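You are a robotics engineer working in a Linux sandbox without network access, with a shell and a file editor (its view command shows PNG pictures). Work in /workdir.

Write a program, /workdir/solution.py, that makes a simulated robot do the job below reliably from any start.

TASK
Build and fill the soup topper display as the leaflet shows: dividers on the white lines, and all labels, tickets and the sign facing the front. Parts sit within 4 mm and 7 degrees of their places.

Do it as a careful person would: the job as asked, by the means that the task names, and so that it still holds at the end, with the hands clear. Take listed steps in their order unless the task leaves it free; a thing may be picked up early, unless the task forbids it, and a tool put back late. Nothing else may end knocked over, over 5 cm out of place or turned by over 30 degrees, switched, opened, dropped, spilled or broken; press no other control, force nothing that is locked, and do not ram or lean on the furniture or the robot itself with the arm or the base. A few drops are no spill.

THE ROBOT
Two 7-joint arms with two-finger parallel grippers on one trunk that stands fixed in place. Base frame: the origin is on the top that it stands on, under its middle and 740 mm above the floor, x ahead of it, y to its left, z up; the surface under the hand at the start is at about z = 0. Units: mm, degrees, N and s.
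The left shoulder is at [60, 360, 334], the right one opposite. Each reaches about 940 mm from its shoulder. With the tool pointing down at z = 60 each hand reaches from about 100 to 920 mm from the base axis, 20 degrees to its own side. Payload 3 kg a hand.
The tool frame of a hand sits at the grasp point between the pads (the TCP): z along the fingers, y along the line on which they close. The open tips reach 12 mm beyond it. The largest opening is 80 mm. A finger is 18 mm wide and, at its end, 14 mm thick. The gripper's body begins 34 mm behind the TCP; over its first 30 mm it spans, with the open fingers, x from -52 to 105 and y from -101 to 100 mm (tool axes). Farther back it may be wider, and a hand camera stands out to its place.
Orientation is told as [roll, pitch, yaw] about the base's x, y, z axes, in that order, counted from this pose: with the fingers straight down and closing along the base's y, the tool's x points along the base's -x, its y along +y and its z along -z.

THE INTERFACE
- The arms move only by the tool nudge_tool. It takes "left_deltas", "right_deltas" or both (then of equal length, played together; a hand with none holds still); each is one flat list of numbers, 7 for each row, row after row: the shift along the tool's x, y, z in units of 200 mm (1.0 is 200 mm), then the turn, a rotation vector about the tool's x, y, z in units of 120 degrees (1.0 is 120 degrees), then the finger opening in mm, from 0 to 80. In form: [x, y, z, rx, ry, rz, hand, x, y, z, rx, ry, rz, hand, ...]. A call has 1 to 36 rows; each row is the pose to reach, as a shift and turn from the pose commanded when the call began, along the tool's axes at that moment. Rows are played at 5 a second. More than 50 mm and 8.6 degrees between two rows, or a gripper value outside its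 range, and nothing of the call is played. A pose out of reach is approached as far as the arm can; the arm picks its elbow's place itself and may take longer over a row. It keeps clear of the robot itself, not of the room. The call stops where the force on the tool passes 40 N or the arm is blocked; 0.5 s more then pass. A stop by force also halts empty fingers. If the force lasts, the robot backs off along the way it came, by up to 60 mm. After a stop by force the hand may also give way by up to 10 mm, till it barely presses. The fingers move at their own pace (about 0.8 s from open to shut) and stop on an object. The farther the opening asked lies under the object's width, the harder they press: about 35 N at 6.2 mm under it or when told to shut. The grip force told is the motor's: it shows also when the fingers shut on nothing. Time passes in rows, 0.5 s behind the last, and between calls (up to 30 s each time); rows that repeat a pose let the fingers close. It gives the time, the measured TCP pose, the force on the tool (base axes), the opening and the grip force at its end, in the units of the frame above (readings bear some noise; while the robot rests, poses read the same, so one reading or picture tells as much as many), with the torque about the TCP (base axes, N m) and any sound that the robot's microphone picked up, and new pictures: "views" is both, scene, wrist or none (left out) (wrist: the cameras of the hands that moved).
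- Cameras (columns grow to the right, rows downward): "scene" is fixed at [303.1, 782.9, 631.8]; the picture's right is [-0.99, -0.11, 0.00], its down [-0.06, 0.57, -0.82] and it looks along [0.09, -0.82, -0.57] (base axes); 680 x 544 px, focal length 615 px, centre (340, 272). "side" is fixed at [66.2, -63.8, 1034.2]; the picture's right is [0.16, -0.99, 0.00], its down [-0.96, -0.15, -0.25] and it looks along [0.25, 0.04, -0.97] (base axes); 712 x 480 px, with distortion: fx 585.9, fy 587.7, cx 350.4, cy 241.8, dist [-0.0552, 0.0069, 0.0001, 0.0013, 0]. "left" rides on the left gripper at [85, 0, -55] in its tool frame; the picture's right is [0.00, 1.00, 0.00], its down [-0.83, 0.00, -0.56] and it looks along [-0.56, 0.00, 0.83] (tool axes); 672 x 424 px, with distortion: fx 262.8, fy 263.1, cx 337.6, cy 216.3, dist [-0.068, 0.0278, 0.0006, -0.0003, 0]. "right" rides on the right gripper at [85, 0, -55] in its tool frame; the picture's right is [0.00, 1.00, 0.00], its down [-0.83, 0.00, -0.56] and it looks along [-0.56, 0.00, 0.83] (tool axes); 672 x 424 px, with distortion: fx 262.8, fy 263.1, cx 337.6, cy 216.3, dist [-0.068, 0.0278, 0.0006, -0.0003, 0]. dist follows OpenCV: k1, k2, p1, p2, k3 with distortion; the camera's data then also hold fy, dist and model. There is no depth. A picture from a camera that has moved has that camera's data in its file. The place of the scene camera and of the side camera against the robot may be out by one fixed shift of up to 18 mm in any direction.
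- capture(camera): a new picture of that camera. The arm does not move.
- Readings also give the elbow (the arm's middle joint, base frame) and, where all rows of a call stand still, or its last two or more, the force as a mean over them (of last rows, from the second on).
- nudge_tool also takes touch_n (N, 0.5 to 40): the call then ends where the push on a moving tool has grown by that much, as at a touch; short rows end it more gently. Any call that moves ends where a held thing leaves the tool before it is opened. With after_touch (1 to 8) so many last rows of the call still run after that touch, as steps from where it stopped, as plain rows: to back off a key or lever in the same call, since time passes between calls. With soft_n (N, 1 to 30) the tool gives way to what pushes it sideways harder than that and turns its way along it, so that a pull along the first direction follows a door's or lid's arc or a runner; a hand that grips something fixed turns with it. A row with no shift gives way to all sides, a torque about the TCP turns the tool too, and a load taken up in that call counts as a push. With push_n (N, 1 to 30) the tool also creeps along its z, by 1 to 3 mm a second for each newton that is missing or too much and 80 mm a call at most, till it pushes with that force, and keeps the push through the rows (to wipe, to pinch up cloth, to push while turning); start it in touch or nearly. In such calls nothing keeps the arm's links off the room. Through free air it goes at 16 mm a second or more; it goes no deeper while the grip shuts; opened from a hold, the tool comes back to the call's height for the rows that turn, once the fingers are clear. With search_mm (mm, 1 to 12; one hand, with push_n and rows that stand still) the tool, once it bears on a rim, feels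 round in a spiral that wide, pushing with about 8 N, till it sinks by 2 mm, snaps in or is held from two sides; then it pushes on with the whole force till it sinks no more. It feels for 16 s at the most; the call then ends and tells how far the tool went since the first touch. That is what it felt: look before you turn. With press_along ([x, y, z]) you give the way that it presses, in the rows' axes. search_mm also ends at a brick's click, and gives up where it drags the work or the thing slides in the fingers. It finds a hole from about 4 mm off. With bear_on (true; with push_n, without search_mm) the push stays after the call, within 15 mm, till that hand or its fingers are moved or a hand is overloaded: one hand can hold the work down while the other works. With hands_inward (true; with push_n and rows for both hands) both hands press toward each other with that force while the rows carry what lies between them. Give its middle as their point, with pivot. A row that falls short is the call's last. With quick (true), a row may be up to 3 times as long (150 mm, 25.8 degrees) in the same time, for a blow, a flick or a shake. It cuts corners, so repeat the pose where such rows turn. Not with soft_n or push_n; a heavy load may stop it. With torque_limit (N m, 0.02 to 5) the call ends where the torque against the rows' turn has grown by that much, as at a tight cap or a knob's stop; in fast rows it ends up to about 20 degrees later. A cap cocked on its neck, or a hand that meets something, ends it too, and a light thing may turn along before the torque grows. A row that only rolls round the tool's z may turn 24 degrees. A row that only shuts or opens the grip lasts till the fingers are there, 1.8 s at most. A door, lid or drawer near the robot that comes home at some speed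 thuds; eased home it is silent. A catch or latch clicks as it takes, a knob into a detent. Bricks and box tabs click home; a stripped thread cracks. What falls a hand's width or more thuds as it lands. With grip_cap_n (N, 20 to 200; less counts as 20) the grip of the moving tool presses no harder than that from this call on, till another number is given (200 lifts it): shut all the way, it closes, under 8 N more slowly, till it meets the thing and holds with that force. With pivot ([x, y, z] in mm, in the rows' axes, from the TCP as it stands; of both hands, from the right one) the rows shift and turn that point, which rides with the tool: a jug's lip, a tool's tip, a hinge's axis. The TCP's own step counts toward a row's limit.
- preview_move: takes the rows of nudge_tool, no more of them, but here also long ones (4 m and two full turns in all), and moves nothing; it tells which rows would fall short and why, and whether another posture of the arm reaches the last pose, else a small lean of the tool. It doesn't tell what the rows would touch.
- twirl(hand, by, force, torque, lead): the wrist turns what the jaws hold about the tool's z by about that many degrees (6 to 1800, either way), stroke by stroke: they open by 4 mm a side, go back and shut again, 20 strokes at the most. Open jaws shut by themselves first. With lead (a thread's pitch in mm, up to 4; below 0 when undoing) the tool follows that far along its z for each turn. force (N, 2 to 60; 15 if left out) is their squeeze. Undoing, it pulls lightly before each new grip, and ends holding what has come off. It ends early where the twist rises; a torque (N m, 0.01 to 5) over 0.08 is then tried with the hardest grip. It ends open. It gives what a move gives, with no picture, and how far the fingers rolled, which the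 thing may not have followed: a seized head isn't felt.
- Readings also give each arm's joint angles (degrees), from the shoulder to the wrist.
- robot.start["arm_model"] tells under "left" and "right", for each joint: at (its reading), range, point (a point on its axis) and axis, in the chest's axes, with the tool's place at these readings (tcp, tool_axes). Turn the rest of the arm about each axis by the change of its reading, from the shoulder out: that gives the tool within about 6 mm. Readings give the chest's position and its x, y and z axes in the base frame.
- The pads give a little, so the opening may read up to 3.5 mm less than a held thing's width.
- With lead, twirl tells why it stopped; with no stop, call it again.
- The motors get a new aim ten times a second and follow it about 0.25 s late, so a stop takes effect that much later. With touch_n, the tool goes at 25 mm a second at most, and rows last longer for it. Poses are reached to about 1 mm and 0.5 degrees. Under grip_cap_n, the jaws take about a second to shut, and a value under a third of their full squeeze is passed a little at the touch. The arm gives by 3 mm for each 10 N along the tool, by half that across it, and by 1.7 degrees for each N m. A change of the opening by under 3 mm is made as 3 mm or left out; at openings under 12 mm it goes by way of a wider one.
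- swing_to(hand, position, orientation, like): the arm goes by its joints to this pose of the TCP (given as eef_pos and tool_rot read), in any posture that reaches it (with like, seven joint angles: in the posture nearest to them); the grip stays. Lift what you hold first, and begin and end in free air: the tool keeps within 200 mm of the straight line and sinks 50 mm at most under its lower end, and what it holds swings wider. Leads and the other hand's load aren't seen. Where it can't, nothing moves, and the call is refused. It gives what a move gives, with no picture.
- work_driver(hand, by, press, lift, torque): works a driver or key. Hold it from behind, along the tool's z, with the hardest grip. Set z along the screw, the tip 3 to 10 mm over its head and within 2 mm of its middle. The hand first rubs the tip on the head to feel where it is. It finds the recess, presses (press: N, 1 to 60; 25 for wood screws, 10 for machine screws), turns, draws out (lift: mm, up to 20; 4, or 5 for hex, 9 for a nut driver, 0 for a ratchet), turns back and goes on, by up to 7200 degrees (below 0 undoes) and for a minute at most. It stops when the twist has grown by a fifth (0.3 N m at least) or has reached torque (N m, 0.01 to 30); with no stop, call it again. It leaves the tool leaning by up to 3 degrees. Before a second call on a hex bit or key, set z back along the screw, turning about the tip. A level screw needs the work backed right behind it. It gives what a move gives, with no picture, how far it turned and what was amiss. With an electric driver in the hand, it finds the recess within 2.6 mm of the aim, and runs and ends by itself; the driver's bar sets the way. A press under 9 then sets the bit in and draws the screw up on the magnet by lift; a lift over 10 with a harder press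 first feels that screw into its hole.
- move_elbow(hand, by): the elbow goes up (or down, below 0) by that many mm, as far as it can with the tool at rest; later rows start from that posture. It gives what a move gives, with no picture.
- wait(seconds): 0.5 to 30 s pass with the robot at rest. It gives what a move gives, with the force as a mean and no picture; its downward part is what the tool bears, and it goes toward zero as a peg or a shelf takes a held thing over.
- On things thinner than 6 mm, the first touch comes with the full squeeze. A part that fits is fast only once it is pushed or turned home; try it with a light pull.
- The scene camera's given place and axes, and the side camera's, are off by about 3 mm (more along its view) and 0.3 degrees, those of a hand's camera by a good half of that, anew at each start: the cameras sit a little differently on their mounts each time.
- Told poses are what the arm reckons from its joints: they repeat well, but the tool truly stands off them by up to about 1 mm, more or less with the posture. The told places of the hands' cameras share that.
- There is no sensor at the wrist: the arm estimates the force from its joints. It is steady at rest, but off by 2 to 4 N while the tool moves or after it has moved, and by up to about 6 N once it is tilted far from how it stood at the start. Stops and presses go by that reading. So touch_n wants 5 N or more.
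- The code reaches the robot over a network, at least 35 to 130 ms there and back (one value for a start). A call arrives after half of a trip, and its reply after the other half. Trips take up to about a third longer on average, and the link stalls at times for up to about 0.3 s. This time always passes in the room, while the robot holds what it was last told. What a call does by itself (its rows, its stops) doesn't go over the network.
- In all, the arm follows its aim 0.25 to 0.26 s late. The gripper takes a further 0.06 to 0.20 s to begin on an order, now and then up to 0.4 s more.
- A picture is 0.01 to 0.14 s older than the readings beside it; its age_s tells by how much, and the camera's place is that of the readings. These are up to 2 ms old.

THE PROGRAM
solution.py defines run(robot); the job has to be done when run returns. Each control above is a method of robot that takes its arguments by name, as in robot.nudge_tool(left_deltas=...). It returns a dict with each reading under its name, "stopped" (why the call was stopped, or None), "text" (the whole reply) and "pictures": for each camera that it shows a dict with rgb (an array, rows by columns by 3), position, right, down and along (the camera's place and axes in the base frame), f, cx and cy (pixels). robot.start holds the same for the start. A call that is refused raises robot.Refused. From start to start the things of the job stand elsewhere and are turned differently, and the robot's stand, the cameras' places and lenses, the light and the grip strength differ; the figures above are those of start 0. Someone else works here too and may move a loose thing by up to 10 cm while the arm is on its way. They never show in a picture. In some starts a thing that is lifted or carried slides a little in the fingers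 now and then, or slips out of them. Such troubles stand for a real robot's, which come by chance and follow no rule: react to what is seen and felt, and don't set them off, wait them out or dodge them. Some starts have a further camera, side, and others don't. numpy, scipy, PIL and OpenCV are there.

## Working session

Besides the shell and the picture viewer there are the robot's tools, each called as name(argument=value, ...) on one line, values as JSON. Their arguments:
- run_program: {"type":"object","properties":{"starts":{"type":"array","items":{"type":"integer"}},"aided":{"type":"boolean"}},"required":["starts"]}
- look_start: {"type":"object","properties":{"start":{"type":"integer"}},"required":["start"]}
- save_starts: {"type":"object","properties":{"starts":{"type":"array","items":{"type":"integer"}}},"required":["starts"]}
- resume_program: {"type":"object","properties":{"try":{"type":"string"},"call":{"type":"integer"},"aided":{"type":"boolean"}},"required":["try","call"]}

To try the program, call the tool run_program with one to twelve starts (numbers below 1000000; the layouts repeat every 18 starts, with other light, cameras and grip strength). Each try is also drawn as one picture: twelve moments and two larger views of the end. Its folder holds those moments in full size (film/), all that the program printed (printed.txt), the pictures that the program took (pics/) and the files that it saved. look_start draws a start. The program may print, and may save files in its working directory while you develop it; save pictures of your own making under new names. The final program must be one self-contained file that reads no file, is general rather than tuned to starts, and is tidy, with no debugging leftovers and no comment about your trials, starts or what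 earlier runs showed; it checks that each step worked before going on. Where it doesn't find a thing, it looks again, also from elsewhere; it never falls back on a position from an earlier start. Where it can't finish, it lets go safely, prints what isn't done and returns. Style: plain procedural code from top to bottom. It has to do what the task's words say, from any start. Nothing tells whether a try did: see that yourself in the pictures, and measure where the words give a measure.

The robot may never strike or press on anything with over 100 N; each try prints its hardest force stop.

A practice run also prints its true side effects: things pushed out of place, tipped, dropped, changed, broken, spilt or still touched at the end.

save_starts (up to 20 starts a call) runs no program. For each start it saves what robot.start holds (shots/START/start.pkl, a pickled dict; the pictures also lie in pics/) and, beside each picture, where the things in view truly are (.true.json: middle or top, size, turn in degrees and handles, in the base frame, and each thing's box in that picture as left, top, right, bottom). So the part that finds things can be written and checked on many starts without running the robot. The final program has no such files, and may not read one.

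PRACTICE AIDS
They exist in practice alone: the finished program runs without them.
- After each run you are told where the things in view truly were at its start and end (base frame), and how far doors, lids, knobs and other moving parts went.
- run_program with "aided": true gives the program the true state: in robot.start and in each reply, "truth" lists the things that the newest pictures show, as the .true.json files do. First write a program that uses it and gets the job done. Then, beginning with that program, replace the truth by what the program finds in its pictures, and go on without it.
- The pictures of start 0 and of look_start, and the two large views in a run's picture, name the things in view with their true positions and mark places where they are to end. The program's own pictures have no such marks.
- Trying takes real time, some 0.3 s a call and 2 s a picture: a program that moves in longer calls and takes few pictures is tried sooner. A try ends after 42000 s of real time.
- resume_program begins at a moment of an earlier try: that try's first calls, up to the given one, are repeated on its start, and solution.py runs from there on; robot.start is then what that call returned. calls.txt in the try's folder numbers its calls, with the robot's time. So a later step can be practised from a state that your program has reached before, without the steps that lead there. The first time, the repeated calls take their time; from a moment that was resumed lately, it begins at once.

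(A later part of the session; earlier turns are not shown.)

run_program(starts=[90,73,74,75,76,77,78,79,80,81,82,85])

```text
start 90: the program ran to its end; ended at 1106 s after 667 calls; force stops 0; side effects: none; picture: runs/033_start90/film.png
truly, at the start (base frame, mm): lane divider middle [386.0, 326.0, 29.0], turned -103.0 degrees; lane divider middle [376.0, 285.0, 29.0], turned -103.0 degrees; lane divider middle [366.0, 245.0, 29.0], turned -103.0 degrees; lane divider middle [356.0, 204.0, 29.0], turned -103.0 degrees; header sign middle [469.0, 242.0, 83.0], turned -103.0 degrees; herb salt carton middle [168.0, -29.0, 31.0], turned -150.0 degrees; herb salt carton middle [475.0, -167.0, 31.0], turned 131.0 degrees; green price ticket middle [276.0, 288.0, 30.0], turned -103.0 degrees; crouton carton middle [248.0, -295.0, 46.0], turned 62.0 degrees; crouton carton middle [300.0, -197.0, 46.0], turned 105.0 degrees; yellow price ticket middle [290.0, 349.0, 30.0], turned -103.0 degrees; chili oil bottle middle [573.0, -309.0, 53.0], turned 93.0 degrees; chili oil bottle middle [113.0, -164.0, 53.0], turned 137.0 degrees; red price ticket middle [261.0, 227.0, 30.0], turned -103.0 degrees; leaflet middle [632.0, 41.0, 133.0], turned -91.0 degrees; display base middle [368.0, 8.0, 20.0], turned -90.0 degrees
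truly, at the end (base frame, mm): lane divider middle [368.0, -64.0, 31.0], turned -90.0 degrees; lane divider middle [368.0, -28.0, 31.0], turned -90.0 degrees; lane divider middle [367.0, 32.0, 31.0], turned -90.0 degrees; lane divider middle [367.0, 80.0, 31.0], turned -90.0 degrees; header sign middle [443.0, 8.0, 85.0], turned -90.0 degrees; herb salt carton middle [346.0, -46.0, 43.0], turned -90.0 degrees; herb salt carton middle [389.0, -46.0, 43.0], turned -90.0 degrees; green price ticket middle [289.0, -46.0, 32.0], turned -90.0 degrees; crouton carton middle [346.0, 2.0, 58.0], turned -90.0 degrees; crouton carton middle [389.0, 4.0, 58.0], turned -90.0 degrees; yellow price ticket middle [289.0, 2.0, 32.0], turned -90.0 degrees; chili oil bottle middle [347.0, 56.0, 65.0], turned -91.0 degrees; chili oil bottle middle [389.0, 55.0, 65.0], turned -89.0 degrees; red price ticket middle [288.0, 56.0, 32.0], turned -90.0 degrees

start 73: the program ran to its end; ended at 649 s after 431 calls; force stops 0; side effects: none; picture: runs/033_start73/film.png
truly, at the start (base frame, mm): lane divider middle [363.0, 312.0, 29.0], turned -95.0 degrees; lane divider middle [359.0, 270.0, 29.0], turned -95.0 degrees; lane divider middle [355.0, 228.0, 29.0], turned -95.0 degrees; lane divider middle [351.0, 186.0, 29.0], turned -95.0 degrees; header sign middle [457.0, 239.0, 83.0], turned -95.0 degrees; herb salt carton middle [257.0, -46.0, 31.0], turned 2.0 degrees; herb salt carton middle [459.0, -130.0, 31.0], turned 4.0 degrees; green price ticket middle [259.0, 258.0, 30.0], turned -95.0 degrees; crouton carton middle [362.0, -149.0, 46.0], turned 70.0 degrees; crouton carton middle [458.0, -331.0, 46.0], turned -45.0 degrees; yellow price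 ticket middle [265.0, 321.0, 30.0], turned -95.0 degrees; chili oil bottle middle [460.0, -203.0, 53.0], turned 155.0 degrees; chili oil bottle middle [555.0, -295.0, 53.0], turned -112.0 degrees; red price ticket middle [253.0, 195.0, 30.0], turned -95.0 degrees; leaflet middle [645.0, -5.0, 133.0], turned -96.0 degrees; display base middle [418.0, 8.0, 20.0], turned -90.0 degrees
truly, at the end (base frame, mm): lane divider middle [417.0, -64.0, 31.0], turned -90.0 degrees; lane divider middle [418.0, -28.0, 31.0], turned -90.0 degrees; lane divider middle [419.0, 32.0, 31.0], turned -90.0 degrees; lane divider middle [418.0, 80.0, 31.0], turned -90.0 degrees; header sign middle [493.0, 9.0, 85.0], turned -90.0 degrees; herb salt carton middle [439.0, -46.0, 43.0], turned -90.0 degrees; herb salt carton middle [396.0, -44.0, 43.0], turned -90.0 degrees; green price ticket middle [339.0, -46.0, 32.0], turned -90.0 degrees; crouton carton middle [440.0, 2.0, 58.0], turned -90.0 degrees; crouton carton middle [397.0, 1.0, 58.0], turned -90.0 degrees; yellow price ticket middle [340.0, 2.0, 32.0], turned -90.0 degrees; chili oil bottle middle [440.0, 57.0, 65.0], turned -88.0 degrees; chili oil bottle middle [397.0, 58.0, 65.0], turned -89.0 degrees; red price ticket middle [340.0, 56.0, 32.0], turned -90.0 degrees; drying board middle [298.0, 800.0, 20.0], turned -90.0 degrees

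start 74: the program ran to its end; ended at 963 s after 600 calls; force stops 0; side effects: none; picture: runs/033_start74/film.png
truly, at the start (base frame, mm): lane divider middle [288.0, 349.0, 29.0], turned -56.0 degrees; lane divider middle [311.0, 314.0, 29.0], turned -56.0 degrees; lane divider middle [335.0, 279.0, 29.0], turned -56.0 degrees; lane divider middle [358.0, 244.0, 29.0], turned -56.0 degrees; header sign middle [407.0, 352.0, 83.0], turned -56.0 degrees; herb salt carton middle [575.0, -325.0, 31.0], turned -23.0 degrees; herb salt carton middle [211.0, -137.0, 31.0], turned -152.0 degrees; green price ticket middle [241.0, 243.0, 30.0], turned -56.0 degrees; crouton carton middle [367.0, -137.0, 46.0], turned -167.0 degrees; crouton carton middle [199.0, -235.0, 46.0], turned 144.0 degrees; yellow price ticket middle [206.0, 295.0, 30.0], turned -56.0 degrees; chili oil bottle middle [421.0, -335.0, 53.0], turned -172.0 degrees; chili oil bottle middle [319.0, -335.0, 53.0], turned -77.0 degrees; red price ticket middle [276.0, 190.0, 30.0], turned -56.0 degrees; leaflet middle [593.0, 35.0, 133.0], turned -88.0 degrees; display base middle [368.0, 8.0, 20.0], turned -90.0 degrees
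truly, at the end (base frame, mm): lane divider middle [367.0, -64.0, 31.0], turned -90.0 degrees; lane divider middle [367.0, -29.0, 31.0], turned -90.0 degrees; lane divider middle [368.0, 32.0, 31.0], turned -90.0 degrees; lane divider middle [368.0, 80.0, 31.0], turned -90.0 degrees; header sign middle [443.0, 8.0, 85.0], turned -90.0 degrees; herb salt carton middle [390.0, -46.0, 43.0], turned -90.0 degrees; herb salt carton middle [346.0, -46.0, 43.0], turned -90.0 degrees; green price ticket middle [289.0, -46.0, 32.0], turned -90.0 degrees; crouton carton middle [390.0, 2.0, 58.0], turned -90.0 degrees; crouton carton middle [345.0, 1.0, 58.0], turned -90.0 degrees; yellow price ticket middle [289.0, 2.0, 32.0], turned -90.0 degrees; chili oil bottle middle [390.0, 55.0, 65.0], turned -90.0 degrees; chili oil bottle middle [347.0, 55.0, 65.0], turned -90.0 degrees; red price ticket middle [290.0, 56.0, 32.0], turned -90.0 degrees; drying board middle [248.0, 800.0, 20.0], turned -90.0 degrees

start 75: the program ran to its end; ended at 1391 s after 827 calls; force stops 0; side effects: none; picture: runs/033_start75/film.png
truly, at the start (base frame, mm): lane divider middle [286.0, 307.0, 29.0], turned -97.0 degrees; lane divider middle [281.0, 265.0, 29.0], turned -97.0 degrees; lane divider middle [277.0, 224.0, 29.0], turned -97.0 degrees; lane divider middle [272.0, 182.0, 29.0], turned -97.0 degrees; header sign middle [379.0, 233.0, 83.0], turned -97.0 degrees; herb salt carton middle [201.0, 103.0, 31.0], turned -92.0 degrees; herb salt carton middle [276.0, -152.0, 31.0], turned -47.0 degrees; green price ticket middle [182.0, 256.0, 30.0], turned -97.0 degrees; crouton carton middle [244.0, -11.0, 46.0], turned -135.0 degrees; crouton carton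 middle [578.0, -325.0, 46.0], turned -1.0 degrees; yellow price ticket middle [189.0, 318.0, 30.0], turned -97.0 degrees; chili oil bottle middle [470.0, -189.0, 53.0], turned -67.0 degrees; chili oil bottle middle [408.0, -356.0, 53.0], turned 51.0 degrees; red price ticket middle [174.0, 193.0, 30.0], turned -97.0 degrees; leaflet middle [652.0, 128.0, 133.0], turned -89.0 degrees; display base middle [418.0, 8.0, 20.0], turned -90.0 degrees
truly, at the end (base frame, mm): lane divider middle [418.0, -63.0, 31.0], turned -90.0 degrees; lane divider middle [418.0, -28.0, 31.0], turned -90.0 degrees; lane divider middle [417.0, 32.0, 31.0], turned -90.0 degrees; lane divider middle [417.0, 80.0, 31.0], turned -90.0 degrees; header sign middle [493.0, 9.0, 85.0], turned -90.0 degrees; herb salt carton middle [440.0, -46.0, 43.0], turned -90.0 degrees; herb salt carton middle [397.0, -46.0, 43.0], turned -90.0 degrees; green price ticket middle [339.0, -45.0, 32.0], turned -90.0 degrees; crouton carton middle [397.0, 2.0, 58.0], turned -91.0 degrees; crouton carton middle [439.0, 1.0, 58.0], turned -90.0 degrees; yellow price ticket middle [339.0, 2.0, 32.0], turned -90.0 degrees; chili oil bottle middle [440.0, 55.0, 65.0], turned -89.0 degrees; chili oil bottle middle [397.0, 56.0, 65.0], turned -92.0 degrees; red price ticket middle [339.0, 57.0, 32.0], turned 90.0 degrees; drying board middle [298.0, 800.0, 20.0], turned -90.0 degrees

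start 76: the program ran to its end; ended at 671 s after 469 calls; force stops 0; side effects: none; picture: runs/033_start76/film.png
truly, at the start (base frame, mm): lane divider middle [315.0, 309.0, 29.0], turned -94.0 degrees; lane divider middle [312.0, 267.0, 29.0], turned -94.0 degrees; lane divider middle [309.0, 225.0, 29.0], turned -94.0 degrees; lane divider middle [306.0, 183.0, 29.0], turned -94.0 degrees; header sign middle [411.0, 239.0, 83.0], turned -94.0 degrees; herb salt carton middle [514.0, -332.0, 31.0], turned -87.0 degrees; herb salt carton middle [399.0, -321.0, 31.0], turned -29.0 degrees; green price ticket middle [213.0, 252.0, 30.0], turned -94.0 degrees; crouton carton middle [208.0, -311.0, 46.0], turned 161.0 degrees; crouton carton middle [306.0, -343.0, 46.0], turned 135.0 degrees; yellow price ticket middle [217.0, 315.0, 30.0], turned -94.0 degrees; chili oil bottle middle [392.0, -223.0, 53.0], turned 13.0 degrees; chili oil bottle middle [275.0, 41.0, 53.0], turned 2.0 degrees; red price ticket middle [209.0, 190.0, 30.0], turned -94.0 degrees; leaflet middle [641.0, 103.0, 133.0], turned -87.0 degrees; parts block middle [310.0, 246.0, 18.0], turned -94.0 degrees
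truly, at the end (base frame, mm): lane divider middle [418.0, -64.0, 31.0], turned -90.0 degrees; lane divider middle [417.0, -28.0, 31.0], turned -90.0 degrees; lane divider middle [417.0, 32.0, 31.0], turned -90.0 degrees; lane divider middle [418.0, 80.0, 31.0], turned 90.0 degrees; header sign middle [494.0, 9.0, 85.0], turned -90.0 degrees; herb salt carton middle [439.0, -45.0, 43.0], turned -90.0 degrees; herb salt carton middle [397.0, -45.0, 43.0], turned -90.0 degrees; green price ticket middle [339.0, -45.0, 32.0], turned -90.0 degrees; crouton carton middle [397.0, 2.0, 58.0], turned -90.0 degrees; crouton carton middle [439.0, 3.0, 58.0], turned -90.0 degrees; yellow price ticket middle [339.0, 2.0, 32.0], turned -90.0 degrees; chili oil bottle middle [440.0, 56.0, 65.0], turned -89.0 degrees; chili oil bottle middle [397.0, 56.0, 65.0], turned -91.0 degrees; red price ticket middle [339.0, 57.0, 32.0], turned -90.0 degrees

start 77: the program ran to its end; ended at 691 s after 470 calls; force stops 0; side effects: none; picture: runs/033_start77/film.png
truly, at the start (base frame, mm): lane divider middle [298.0, 305.0, 29.0], turned -64.0 degrees; lane divider middle [316.0, 267.0, 29.0], turned -64.0 degrees; lane divider middle [334.0, 230.0, 29.0], turned -64.0 degrees; lane divider middle [353.0, 192.0, 29.0], turned -64.0 degrees; header sign middle [416.0, 292.0, 83.0], turned -64.0 degrees; herb salt carton middle [226.0, -106.0, 31.0], turned -129.0 degrees; herb salt carton middle [327.0, -287.0, 31.0], turned -123.0 degrees; green price ticket middle [237.0, 206.0, 30.0], turned -64.0 degrees; crouton carton middle [320.0, -485.0, 46.0], turned -130.0 degrees; crouton carton middle [105.0, -223.0, 46.0], turned 158.0 degrees; yellow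 price ticket middle [210.0, 263.0, 30.0], turned -64.0 degrees; chili oil bottle middle [401.0, -398.0, 53.0], turned 138.0 degrees; chili oil bottle middle [317.0, -190.0, 53.0], turned 106.0 degrees; red price ticket middle [265.0, 149.0, 30.0], turned -64.0 degrees; leaflet middle [613.0, -151.0, 133.0], turned -96.0 degrees; parts block middle [325.0, 248.0, 18.0], turned -64.0 degrees
truly, at the end (base frame, mm): lane divider middle [368.0, -113.0, 31.0], turned -90.0 degrees; lane divider middle [368.0, -77.0, 31.0], turned -90.0 degrees; lane divider middle [367.0, -18.0, 31.0], turned -90.0 degrees; lane divider middle [368.0, 30.0, 31.0], turned -90.0 degrees; header sign middle [443.0, -42.0, 85.0], turned -90.0 degrees; herb salt carton middle [389.0, -96.0, 43.0], turned -90.0 degrees; herb salt carton middle [346.0, -96.0, 43.0], turned -90.0 degrees; green price ticket middle [289.0, -96.0, 32.0], turned -90.0 degrees; crouton carton middle [390.0, -47.0, 58.0], turned -90.0 degrees; crouton carton middle [346.0, -46.0, 58.0], turned -90.0 degrees; yellow price ticket middle [289.0, -48.0, 32.0], turned -90.0 degrees; chili oil bottle middle [347.0, 7.0, 65.0], turned -90.0 degrees; chili oil bottle middle [388.0, 6.0, 65.0], turned -92.0 degrees; red price ticket middle [290.0, 6.0, 32.0], turned -90.0 degrees

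start 78: the program ran to its end; ended at 849 s after 564 calls; force stops 0; side effects: none; picture: runs/033_start78/film.png
truly, at the start (base frame, mm): lane divider middle [345.0, 237.0, 29.0], turned -91.0 degrees; lane divider middle [344.0, 195.0, 29.0], turned -91.0 degrees; lane divider middle [343.0, 153.0, 29.0], turned -91.0 degrees; lane divider middle [342.0, 111.0, 29.0], turned -91.0 degrees; header sign middle [444.0, 172.0, 83.0], turned -91.0 degrees; herb salt carton middle [316.0, -421.0, 31.0], turned 174.0 degrees; herb salt carton middle [467.0, -278.0, 31.0], turned -153.0 degrees; green price ticket middle [246.0, 176.0, 30.0], turned -91.0 degrees; crouton carton middle [486.0, -361.0, 46.0], turned -52.0 degrees; crouton carton middle [169.0, -227.0, 46.0], turned -100.0 degrees; yellow price ticket middle [247.0, 239.0, 30.0], turned -91.0 degrees; chili oil bottle middle [349.0, -192.0, 53.0], turned 6.0 degrees; chili oil bottle middle [344.0, -319.0, 53.0], turned -36.0 degrees; red price ticket middle [244.0, 114.0, 30.0], turned -91.0 degrees; leaflet middle [585.0, 32.0, 133.0], turned -88.0 degrees; display base middle [368.0, -42.0, 20.0], turned -90.0 degrees
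truly, at the end (base frame, mm): lane divider middle [368.0, -114.0, 31.0], turned 90.0 degrees; lane divider middle [368.0, -78.0, 31.0], turned 90.0 degrees; lane divider middle [367.0, -19.0, 31.0], turned -90.0 degrees; lane divider middle [367.0, 30.0, 31.0], turned -90.0 degrees; header sign middle [443.0, -42.0, 85.0], turned -90.0 degrees; herb salt carton middle [346.0, -94.0, 43.0], turned -90.0 degrees; herb salt carton middle [389.0, -96.0, 43.0], turned -90.0 degrees; green price ticket middle [289.0, -96.0, 32.0], turned -90.0 degrees; crouton carton middle [390.0, -48.0, 58.0], turned -90.0 degrees; crouton carton middle [346.0, -48.0, 58.0], turned -90.0 degrees; yellow price ticket middle [289.0, -48.0, 32.0], turned -90.0 degrees; chili oil bottle middle [390.0, 6.0, 65.0], turned -89.0 degrees; chili oil bottle middle [348.0, 7.0, 65.0], turned -92.0 degrees; red price ticket middle [290.0, 6.0, 32.0], turned -90.0 degrees

start 79: the program ran to its end; ended at 603 s after 408 calls; force stops 0; side effects: none; picture: runs/033_start79/film.png
truly, at the start (base frame, mm): lane divider middle [414.0, 301.0, 29.0], turned -103.0 degrees; lane divider middle [404.0, 260.0, 29.0], turned -103.0 degrees; lane divider middle [395.0, 219.0, 29.0], turned -103.0 degrees; lane divider middle [386.0, 178.0, 29.0], turned -103.0 degrees; header sign middle [497.0, 217.0, 83.0], turned -103.0 degrees; herb salt carton middle [544.0, -177.0, 31.0], turned -97.0 degrees; herb salt carton middle [213.0, -276.0, 31.0], turned 73.0 degrees; green price ticket middle [304.0, 261.0, 30.0], turned -103.0 degrees; crouton carton middle [246.0, -68.0, 46.0], turned -108.0 degrees; crouton carton middle [313.0, -281.0, 46.0], turned 171.0 degrees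; yellow price ticket middle [318.0, 323.0, 30.0], turned -103.0 degrees; chili oil bottle middle [460.0, -260.0, 53.0], turned 49.0 degrees; chili oil bottle middle [314.0, -168.0, 53.0], turned -114.0 degrees; red price ticket middle [290.0, 200.0, 30.0], turned -103.0 degrees; leaflet middle [667.0, 87.0, 133.0], turned -88.0 degrees; display base middle [418.0, 8.0, 20.0], turned -90.0 degrees
truly, at the end (base frame, mm): lane divider middle [417.0, -64.0, 31.0], turned -90.0 degrees; lane divider middle [417.0, -28.0, 31.0], turned -90.0 degrees; lane divider middle [417.0, 32.0, 31.0], turned -90.0 degrees; lane divider middle [417.0, 80.0, 31.0], turned -90.0 degrees; header sign middle [493.0, 8.0, 85.0], turned -90.0 degrees; herb salt carton middle [438.0, -45.0, 43.0], turned -90.0 degrees; herb salt carton middle [397.0, -46.0, 43.0], turned -90.0 degrees; green price ticket middle [339.0, -46.0, 32.0], turned -90.0 degrees; crouton carton middle [397.0, 0.0, 58.0], turned -90.0 degrees; crouton carton middle [439.0, 3.0, 58.0], turned -90.0 degrees; yellow price ticket middle [338.0, 3.0, 32.0], turned -90.0 degrees; chili oil bottle middle [397.0, 56.0, 65.0], turned -89.0 degrees; chili oil bottle middle [440.0, 55.0, 65.0], turned -91.0 degrees; red price ticket middle [339.0, 57.0, 32.0], turned -90.0 degrees; drying board middle [298.0, 800.0, 20.0], turned -90.0 degrees; cover plate middle [243.0, 840.0, 15.0], turned -90.0 degrees

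start 80: the program ran to its end; ended at 657 s after 439 calls; force stops 0; side effects: none; picture: runs/033_start80/film.png
truly, at the start (base frame, mm): lane divider middle [347.0, 330.0, 29.0], turned -103.0 degrees; lane divider middle [338.0, 289.0, 29.0], turned -103.0 degrees; lane divider middle [328.0, 248.0, 29.0], turned -103.0 degrees; lane divider middle [319.0, 207.0, 29.0], turned -103.0 degrees; header sign middle [431.0, 246.0, 83.0], turned -103.0 degrees; herb salt carton middle [381.0, -397.0, 31.0], turned -125.0 degrees; herb salt carton middle [529.0, -282.0, 31.0], turned 124.0 degrees; green price ticket middle [237.0, 291.0, 30.0], turned -103.0 degrees; crouton carton middle [340.0, -185.0, 46.0], turned -153.0 degrees; crouton carton middle [256.0, -169.0, 46.0], turned -173.0 degrees; yellow price ticket middle [252.0, 352.0, 30.0], turned -103.0 degrees; chili oil bottle middle [220.0, -382.0, 53.0], turned 93.0 degrees; chili oil bottle middle [193.0, -46.0, 53.0], turned 179.0 degrees; red price ticket middle [223.0, 229.0, 30.0], turned -103.0 degrees; display base middle [418.0, 8.0, 20.0], turned -90.0 degrees; leaflet middle [674.0, 64.0, 133.0], turned -93.0 degrees
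truly, at the end (base frame, mm): lane divider middle [417.0, -63.0, 31.0], turned -90.0 degrees; lane divider middle [418.0, -28.0, 31.0], turned -90.0 degrees; lane divider middle [418.0, 32.0, 31.0], turned -90.0 degrees; lane divider middle [419.0, 80.0, 31.0], turned 90.0 degrees; header sign middle [493.0, 8.0, 85.0], turned -90.0 degrees; herb salt carton middle [439.0, -44.0, 43.0], turned -90.0 degrees; herb salt carton middle [396.0, -46.0, 43.0], turned -90.0 degrees; green price ticket middle [339.0, -46.0, 32.0], turned -90.0 degrees; crouton carton middle [439.0, 1.0, 58.0], turned -90.0 degrees; crouton carton middle [397.0, 3.0, 58.0], turned -90.0 degrees; yellow price ticket middle [339.0, 2.0, 32.0], turned -90.0 degrees; chili oil bottle middle [396.0, 57.0, 65.0], turned -89.0 degrees; chili oil bottle middle [440.0, 56.0, 65.0], turned -89.0 degrees; red price ticket middle [339.0, 57.0, 32.0], turned -90.0 degrees

start 81: the program ran to its end; ended at 612 s after 392 calls; force stops 0; side effects: none; picture: runs/033_start81/film.png
truly, at the start (base frame, mm): lane divider middle [362.0, 353.0, 29.0], turned -70.0 degrees; lane divider middle [377.0, 313.0, 29.0], turned -70.0 degrees; lane divider middle [391.0, 274.0, 29.0], turned -70.0 degrees; lane divider middle [406.0, 235.0, 29.0], turned -70.0 degrees; header sign middle [478.0, 329.0, 83.0], turned -70.0 degrees; herb salt carton middle [300.0, -163.0, 31.0], turned -73.0 degrees; herb salt carton middle [161.0, -27.0, 31.0], turned -150.0 degrees; green price ticket middle [292.0, 260.0, 30.0], turned -70.0 degrees; crouton carton middle [422.0, -418.0, 46.0], turned -27.0 degrees; crouton carton middle [573.0, -341.0, 46.0], turned -158.0 degrees; yellow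 price ticket middle [270.0, 319.0, 30.0], turned -70.0 degrees; chili oil bottle middle [204.0, -286.0, 53.0], turned 34.0 degrees; chili oil bottle middle [425.0, -249.0, 53.0], turned 89.0 degrees; red price ticket middle [314.0, 201.0, 30.0], turned -70.0 degrees; parts block middle [384.0, 294.0, 18.0], turned -70.0 degrees; leaflet middle [678.0, -10.0, 133.0], turned -91.0 degrees
truly, at the end (base frame, mm): lane divider middle [417.0, -64.0, 31.0], turned -90.0 degrees; lane divider middle [418.0, -28.0, 31.0], turned -90.0 degrees; lane divider middle [417.0, 32.0, 31.0], turned -90.0 degrees; lane divider middle [417.0, 80.0, 31.0], turned -90.0 degrees; header sign middle [495.0, 8.0, 85.0], turned -90.0 degrees; herb salt carton middle [397.0, -46.0, 43.0], turned -90.0 degrees; herb salt carton middle [440.0, -45.0, 43.0], turned -90.0 degrees; green price ticket middle [339.0, -46.0, 32.0], turned -90.0 degrees; crouton carton middle [397.0, 2.0, 58.0], turned -90.0 degrees; crouton carton middle [438.0, 2.0, 58.0], turned -90.0 degrees; yellow price ticket middle [339.0, 2.0, 32.0], turned -90.0 degrees; chili oil bottle middle [395.0, 56.0, 65.0], turned -89.0 degrees; chili oil bottle middle [440.0, 56.0, 65.0], turned -91.0 degrees; red price ticket middle [339.0, 56.0, 32.0], turned -90.0 degrees; drying board middle [298.0, 800.0, 20.0], turned -90.0 degrees; cover plate middle [243.0, 840.0, 15.0], turned -90.0 degrees

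start 82: the program ran to its end; ended at 727 s after 485 calls; force stops 1, the hardest at 40 N; side effects: none; picture: runs/033_start82/film.png
truly, at the start (base frame, mm): lane divider middle [280.0, 310.0, 29.0], turned -75.0 degrees; lane divider middle [291.0, 270.0, 29.0], turned -75.0 degrees; lane divider middle [302.0, 229.0, 29.0], turned -75.0 degrees; lane divider middle [312.0, 189.0, 29.0], turned -75.0 degrees; header sign middle [394.0, 275.0, 83.0], turned -75.0 degrees; herb salt carton middle [430.0, -320.0, 31.0], turned 39.0 degrees; herb salt carton middle [460.0, -244.0, 31.0], turned -140.0 degrees; green price ticket middle [202.0, 225.0, 30.0], turned -75.0 degrees; crouton carton middle [302.0, -422.0, 46.0], turned -140.0 degrees; crouton carton middle [388.0, -243.0, 46.0], turned 57.0 degrees; yellow price ticket middle [186.0, 285.0, 30.0], turned -75.0 degrees; chili oil bottle middle [181.0, -135.0, 53.0], turned -1.0 degrees; chili oil bottle middle [510.0, -355.0, 53.0], turned 77.0 degrees; red price ticket middle [218.0, 164.0, 30.0], turned -75.0 degrees; leaflet middle [608.0, 16.0, 133.0], turned -86.0 degrees; display base middle [368.0, -42.0, 20.0], turned -90.0 degrees
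truly, at the end (base frame, mm): lane divider middle [369.0, -114.0, 31.0], turned -90.0 degrees; lane divider middle [369.0, -78.0, 31.0], turned -90.0 degrees; lane divider middle [368.0, -18.0, 31.0], turned -90.0 degrees; lane divider middle [368.0, 30.0, 31.0], turned -90.0 degrees; header sign middle [443.0, -42.0, 85.0], turned -90.0 degrees; herb salt carton middle [390.0, -97.0, 43.0], turned -90.0 degrees; herb salt carton middle [347.0, -96.0, 43.0], turned -90.0 degrees; green price ticket middle [289.0, -96.0, 32.0], turned -90.0 degrees; crouton carton middle [346.0, -49.0, 58.0], turned -90.0 degrees; crouton carton middle [389.0, -48.0, 58.0], turned -90.0 degrees; yellow price ticket middle [289.0, -48.0, 32.0], turned -90.0 degrees; chili oil bottle middle [347.0, 6.0, 65.0], turned -90.0 degrees; chili oil bottle middle [389.0, 5.0, 65.0], turned -91.0 degrees; red price ticket middle [288.0, 6.0, 32.0], turned -90.0 degrees

start 85: the program ran to its end; ended at 2526 s after 1376 calls; force stops 0; side effects: none; picture: runs/033_start85/film.png
truly, at the start (base frame, mm): lane divider middle [315.0, 336.0, 29.0], turned -81.0 degrees; lane divider middle [321.0, 294.0, 29.0], turned -81.0 degrees; lane divider middle [327.0, 253.0, 29.0], turned -81.0 degrees; lane divider middle [334.0, 211.0, 29.0], turned -81.0 degrees; header sign middle [424.0, 289.0, 83.0], turned -81.0 degrees; herb salt carton middle [167.0, -133.0, 31.0], turned -88.0 degrees; herb salt carton middle [336.0, -330.0, 31.0], turned 93.0 degrees; green price ticket middle [227.0, 259.0, 30.0], turned -81.0 degrees; crouton carton middle [247.0, -138.0, 46.0], turned 22.0 degrees; crouton carton middle [553.0, -286.0, 46.0], turned -26.0 degrees;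 yellow price ticket middle [218.0, 321.0, 30.0], turned -81.0 degrees; chili oil bottle middle [291.0, -217.0, 53.0], turned 58.0 degrees; chili oil bottle middle [374.0, -218.0, 53.0], turned 111.0 degrees; red price ticket middle [237.0, 196.0, 30.0], turned -81.0 degrees; leaflet middle [612.0, 20.0, 133.0], turned -95.0 degrees; parts block middle [324.0, 274.0, 18.0], turned -81.0 degrees
truly, at the end (base frame, mm): lane divider middle [373.0, -66.0, 48.0], turned 90.0 degrees; lane divider middle [367.0, -63.0, 31.0], turned 90.0 degrees; lane divider middle [367.0, 32.0, 31.0], turned -90.0 degrees; lane divider middle [367.0, 80.0, 31.0], turned -90.0 degrees; header sign middle [424.0, 289.0, 83.0], turned -81.0 degrees; herb salt carton middle [167.0, -133.0, 31.0], turned -88.0 degrees; herb salt carton middle [336.0, -330.0, 31.0], turned 93.0 degrees; green price ticket middle [227.0, 259.0, 30.0], turned -81.0 degrees; crouton carton middle [247.0, -138.0, 46.0], turned 22.0 degrees; crouton carton middle [553.0, -286.0, 46.0], turned -26.0 degrees; yellow price ticket middle [218.0, 321.0, 30.0], turned -81.0 degrees; chili oil bottle middle [291.0, -217.0, 53.0], turned 58.0 degrees; chili oil bottle middle [374.0, -218.0, 53.0], turned 111.0 degrees; red price ticket middle [237.0, 197.0, 30.0], turned -81.0 degrees
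Not done: divider, divider, yellow ticket, green ticket, red ticket, herb carton, herb carton, crouton carton, crouton carton, chili bottle, chili bottle, sign (the divider is not to be seen)
```

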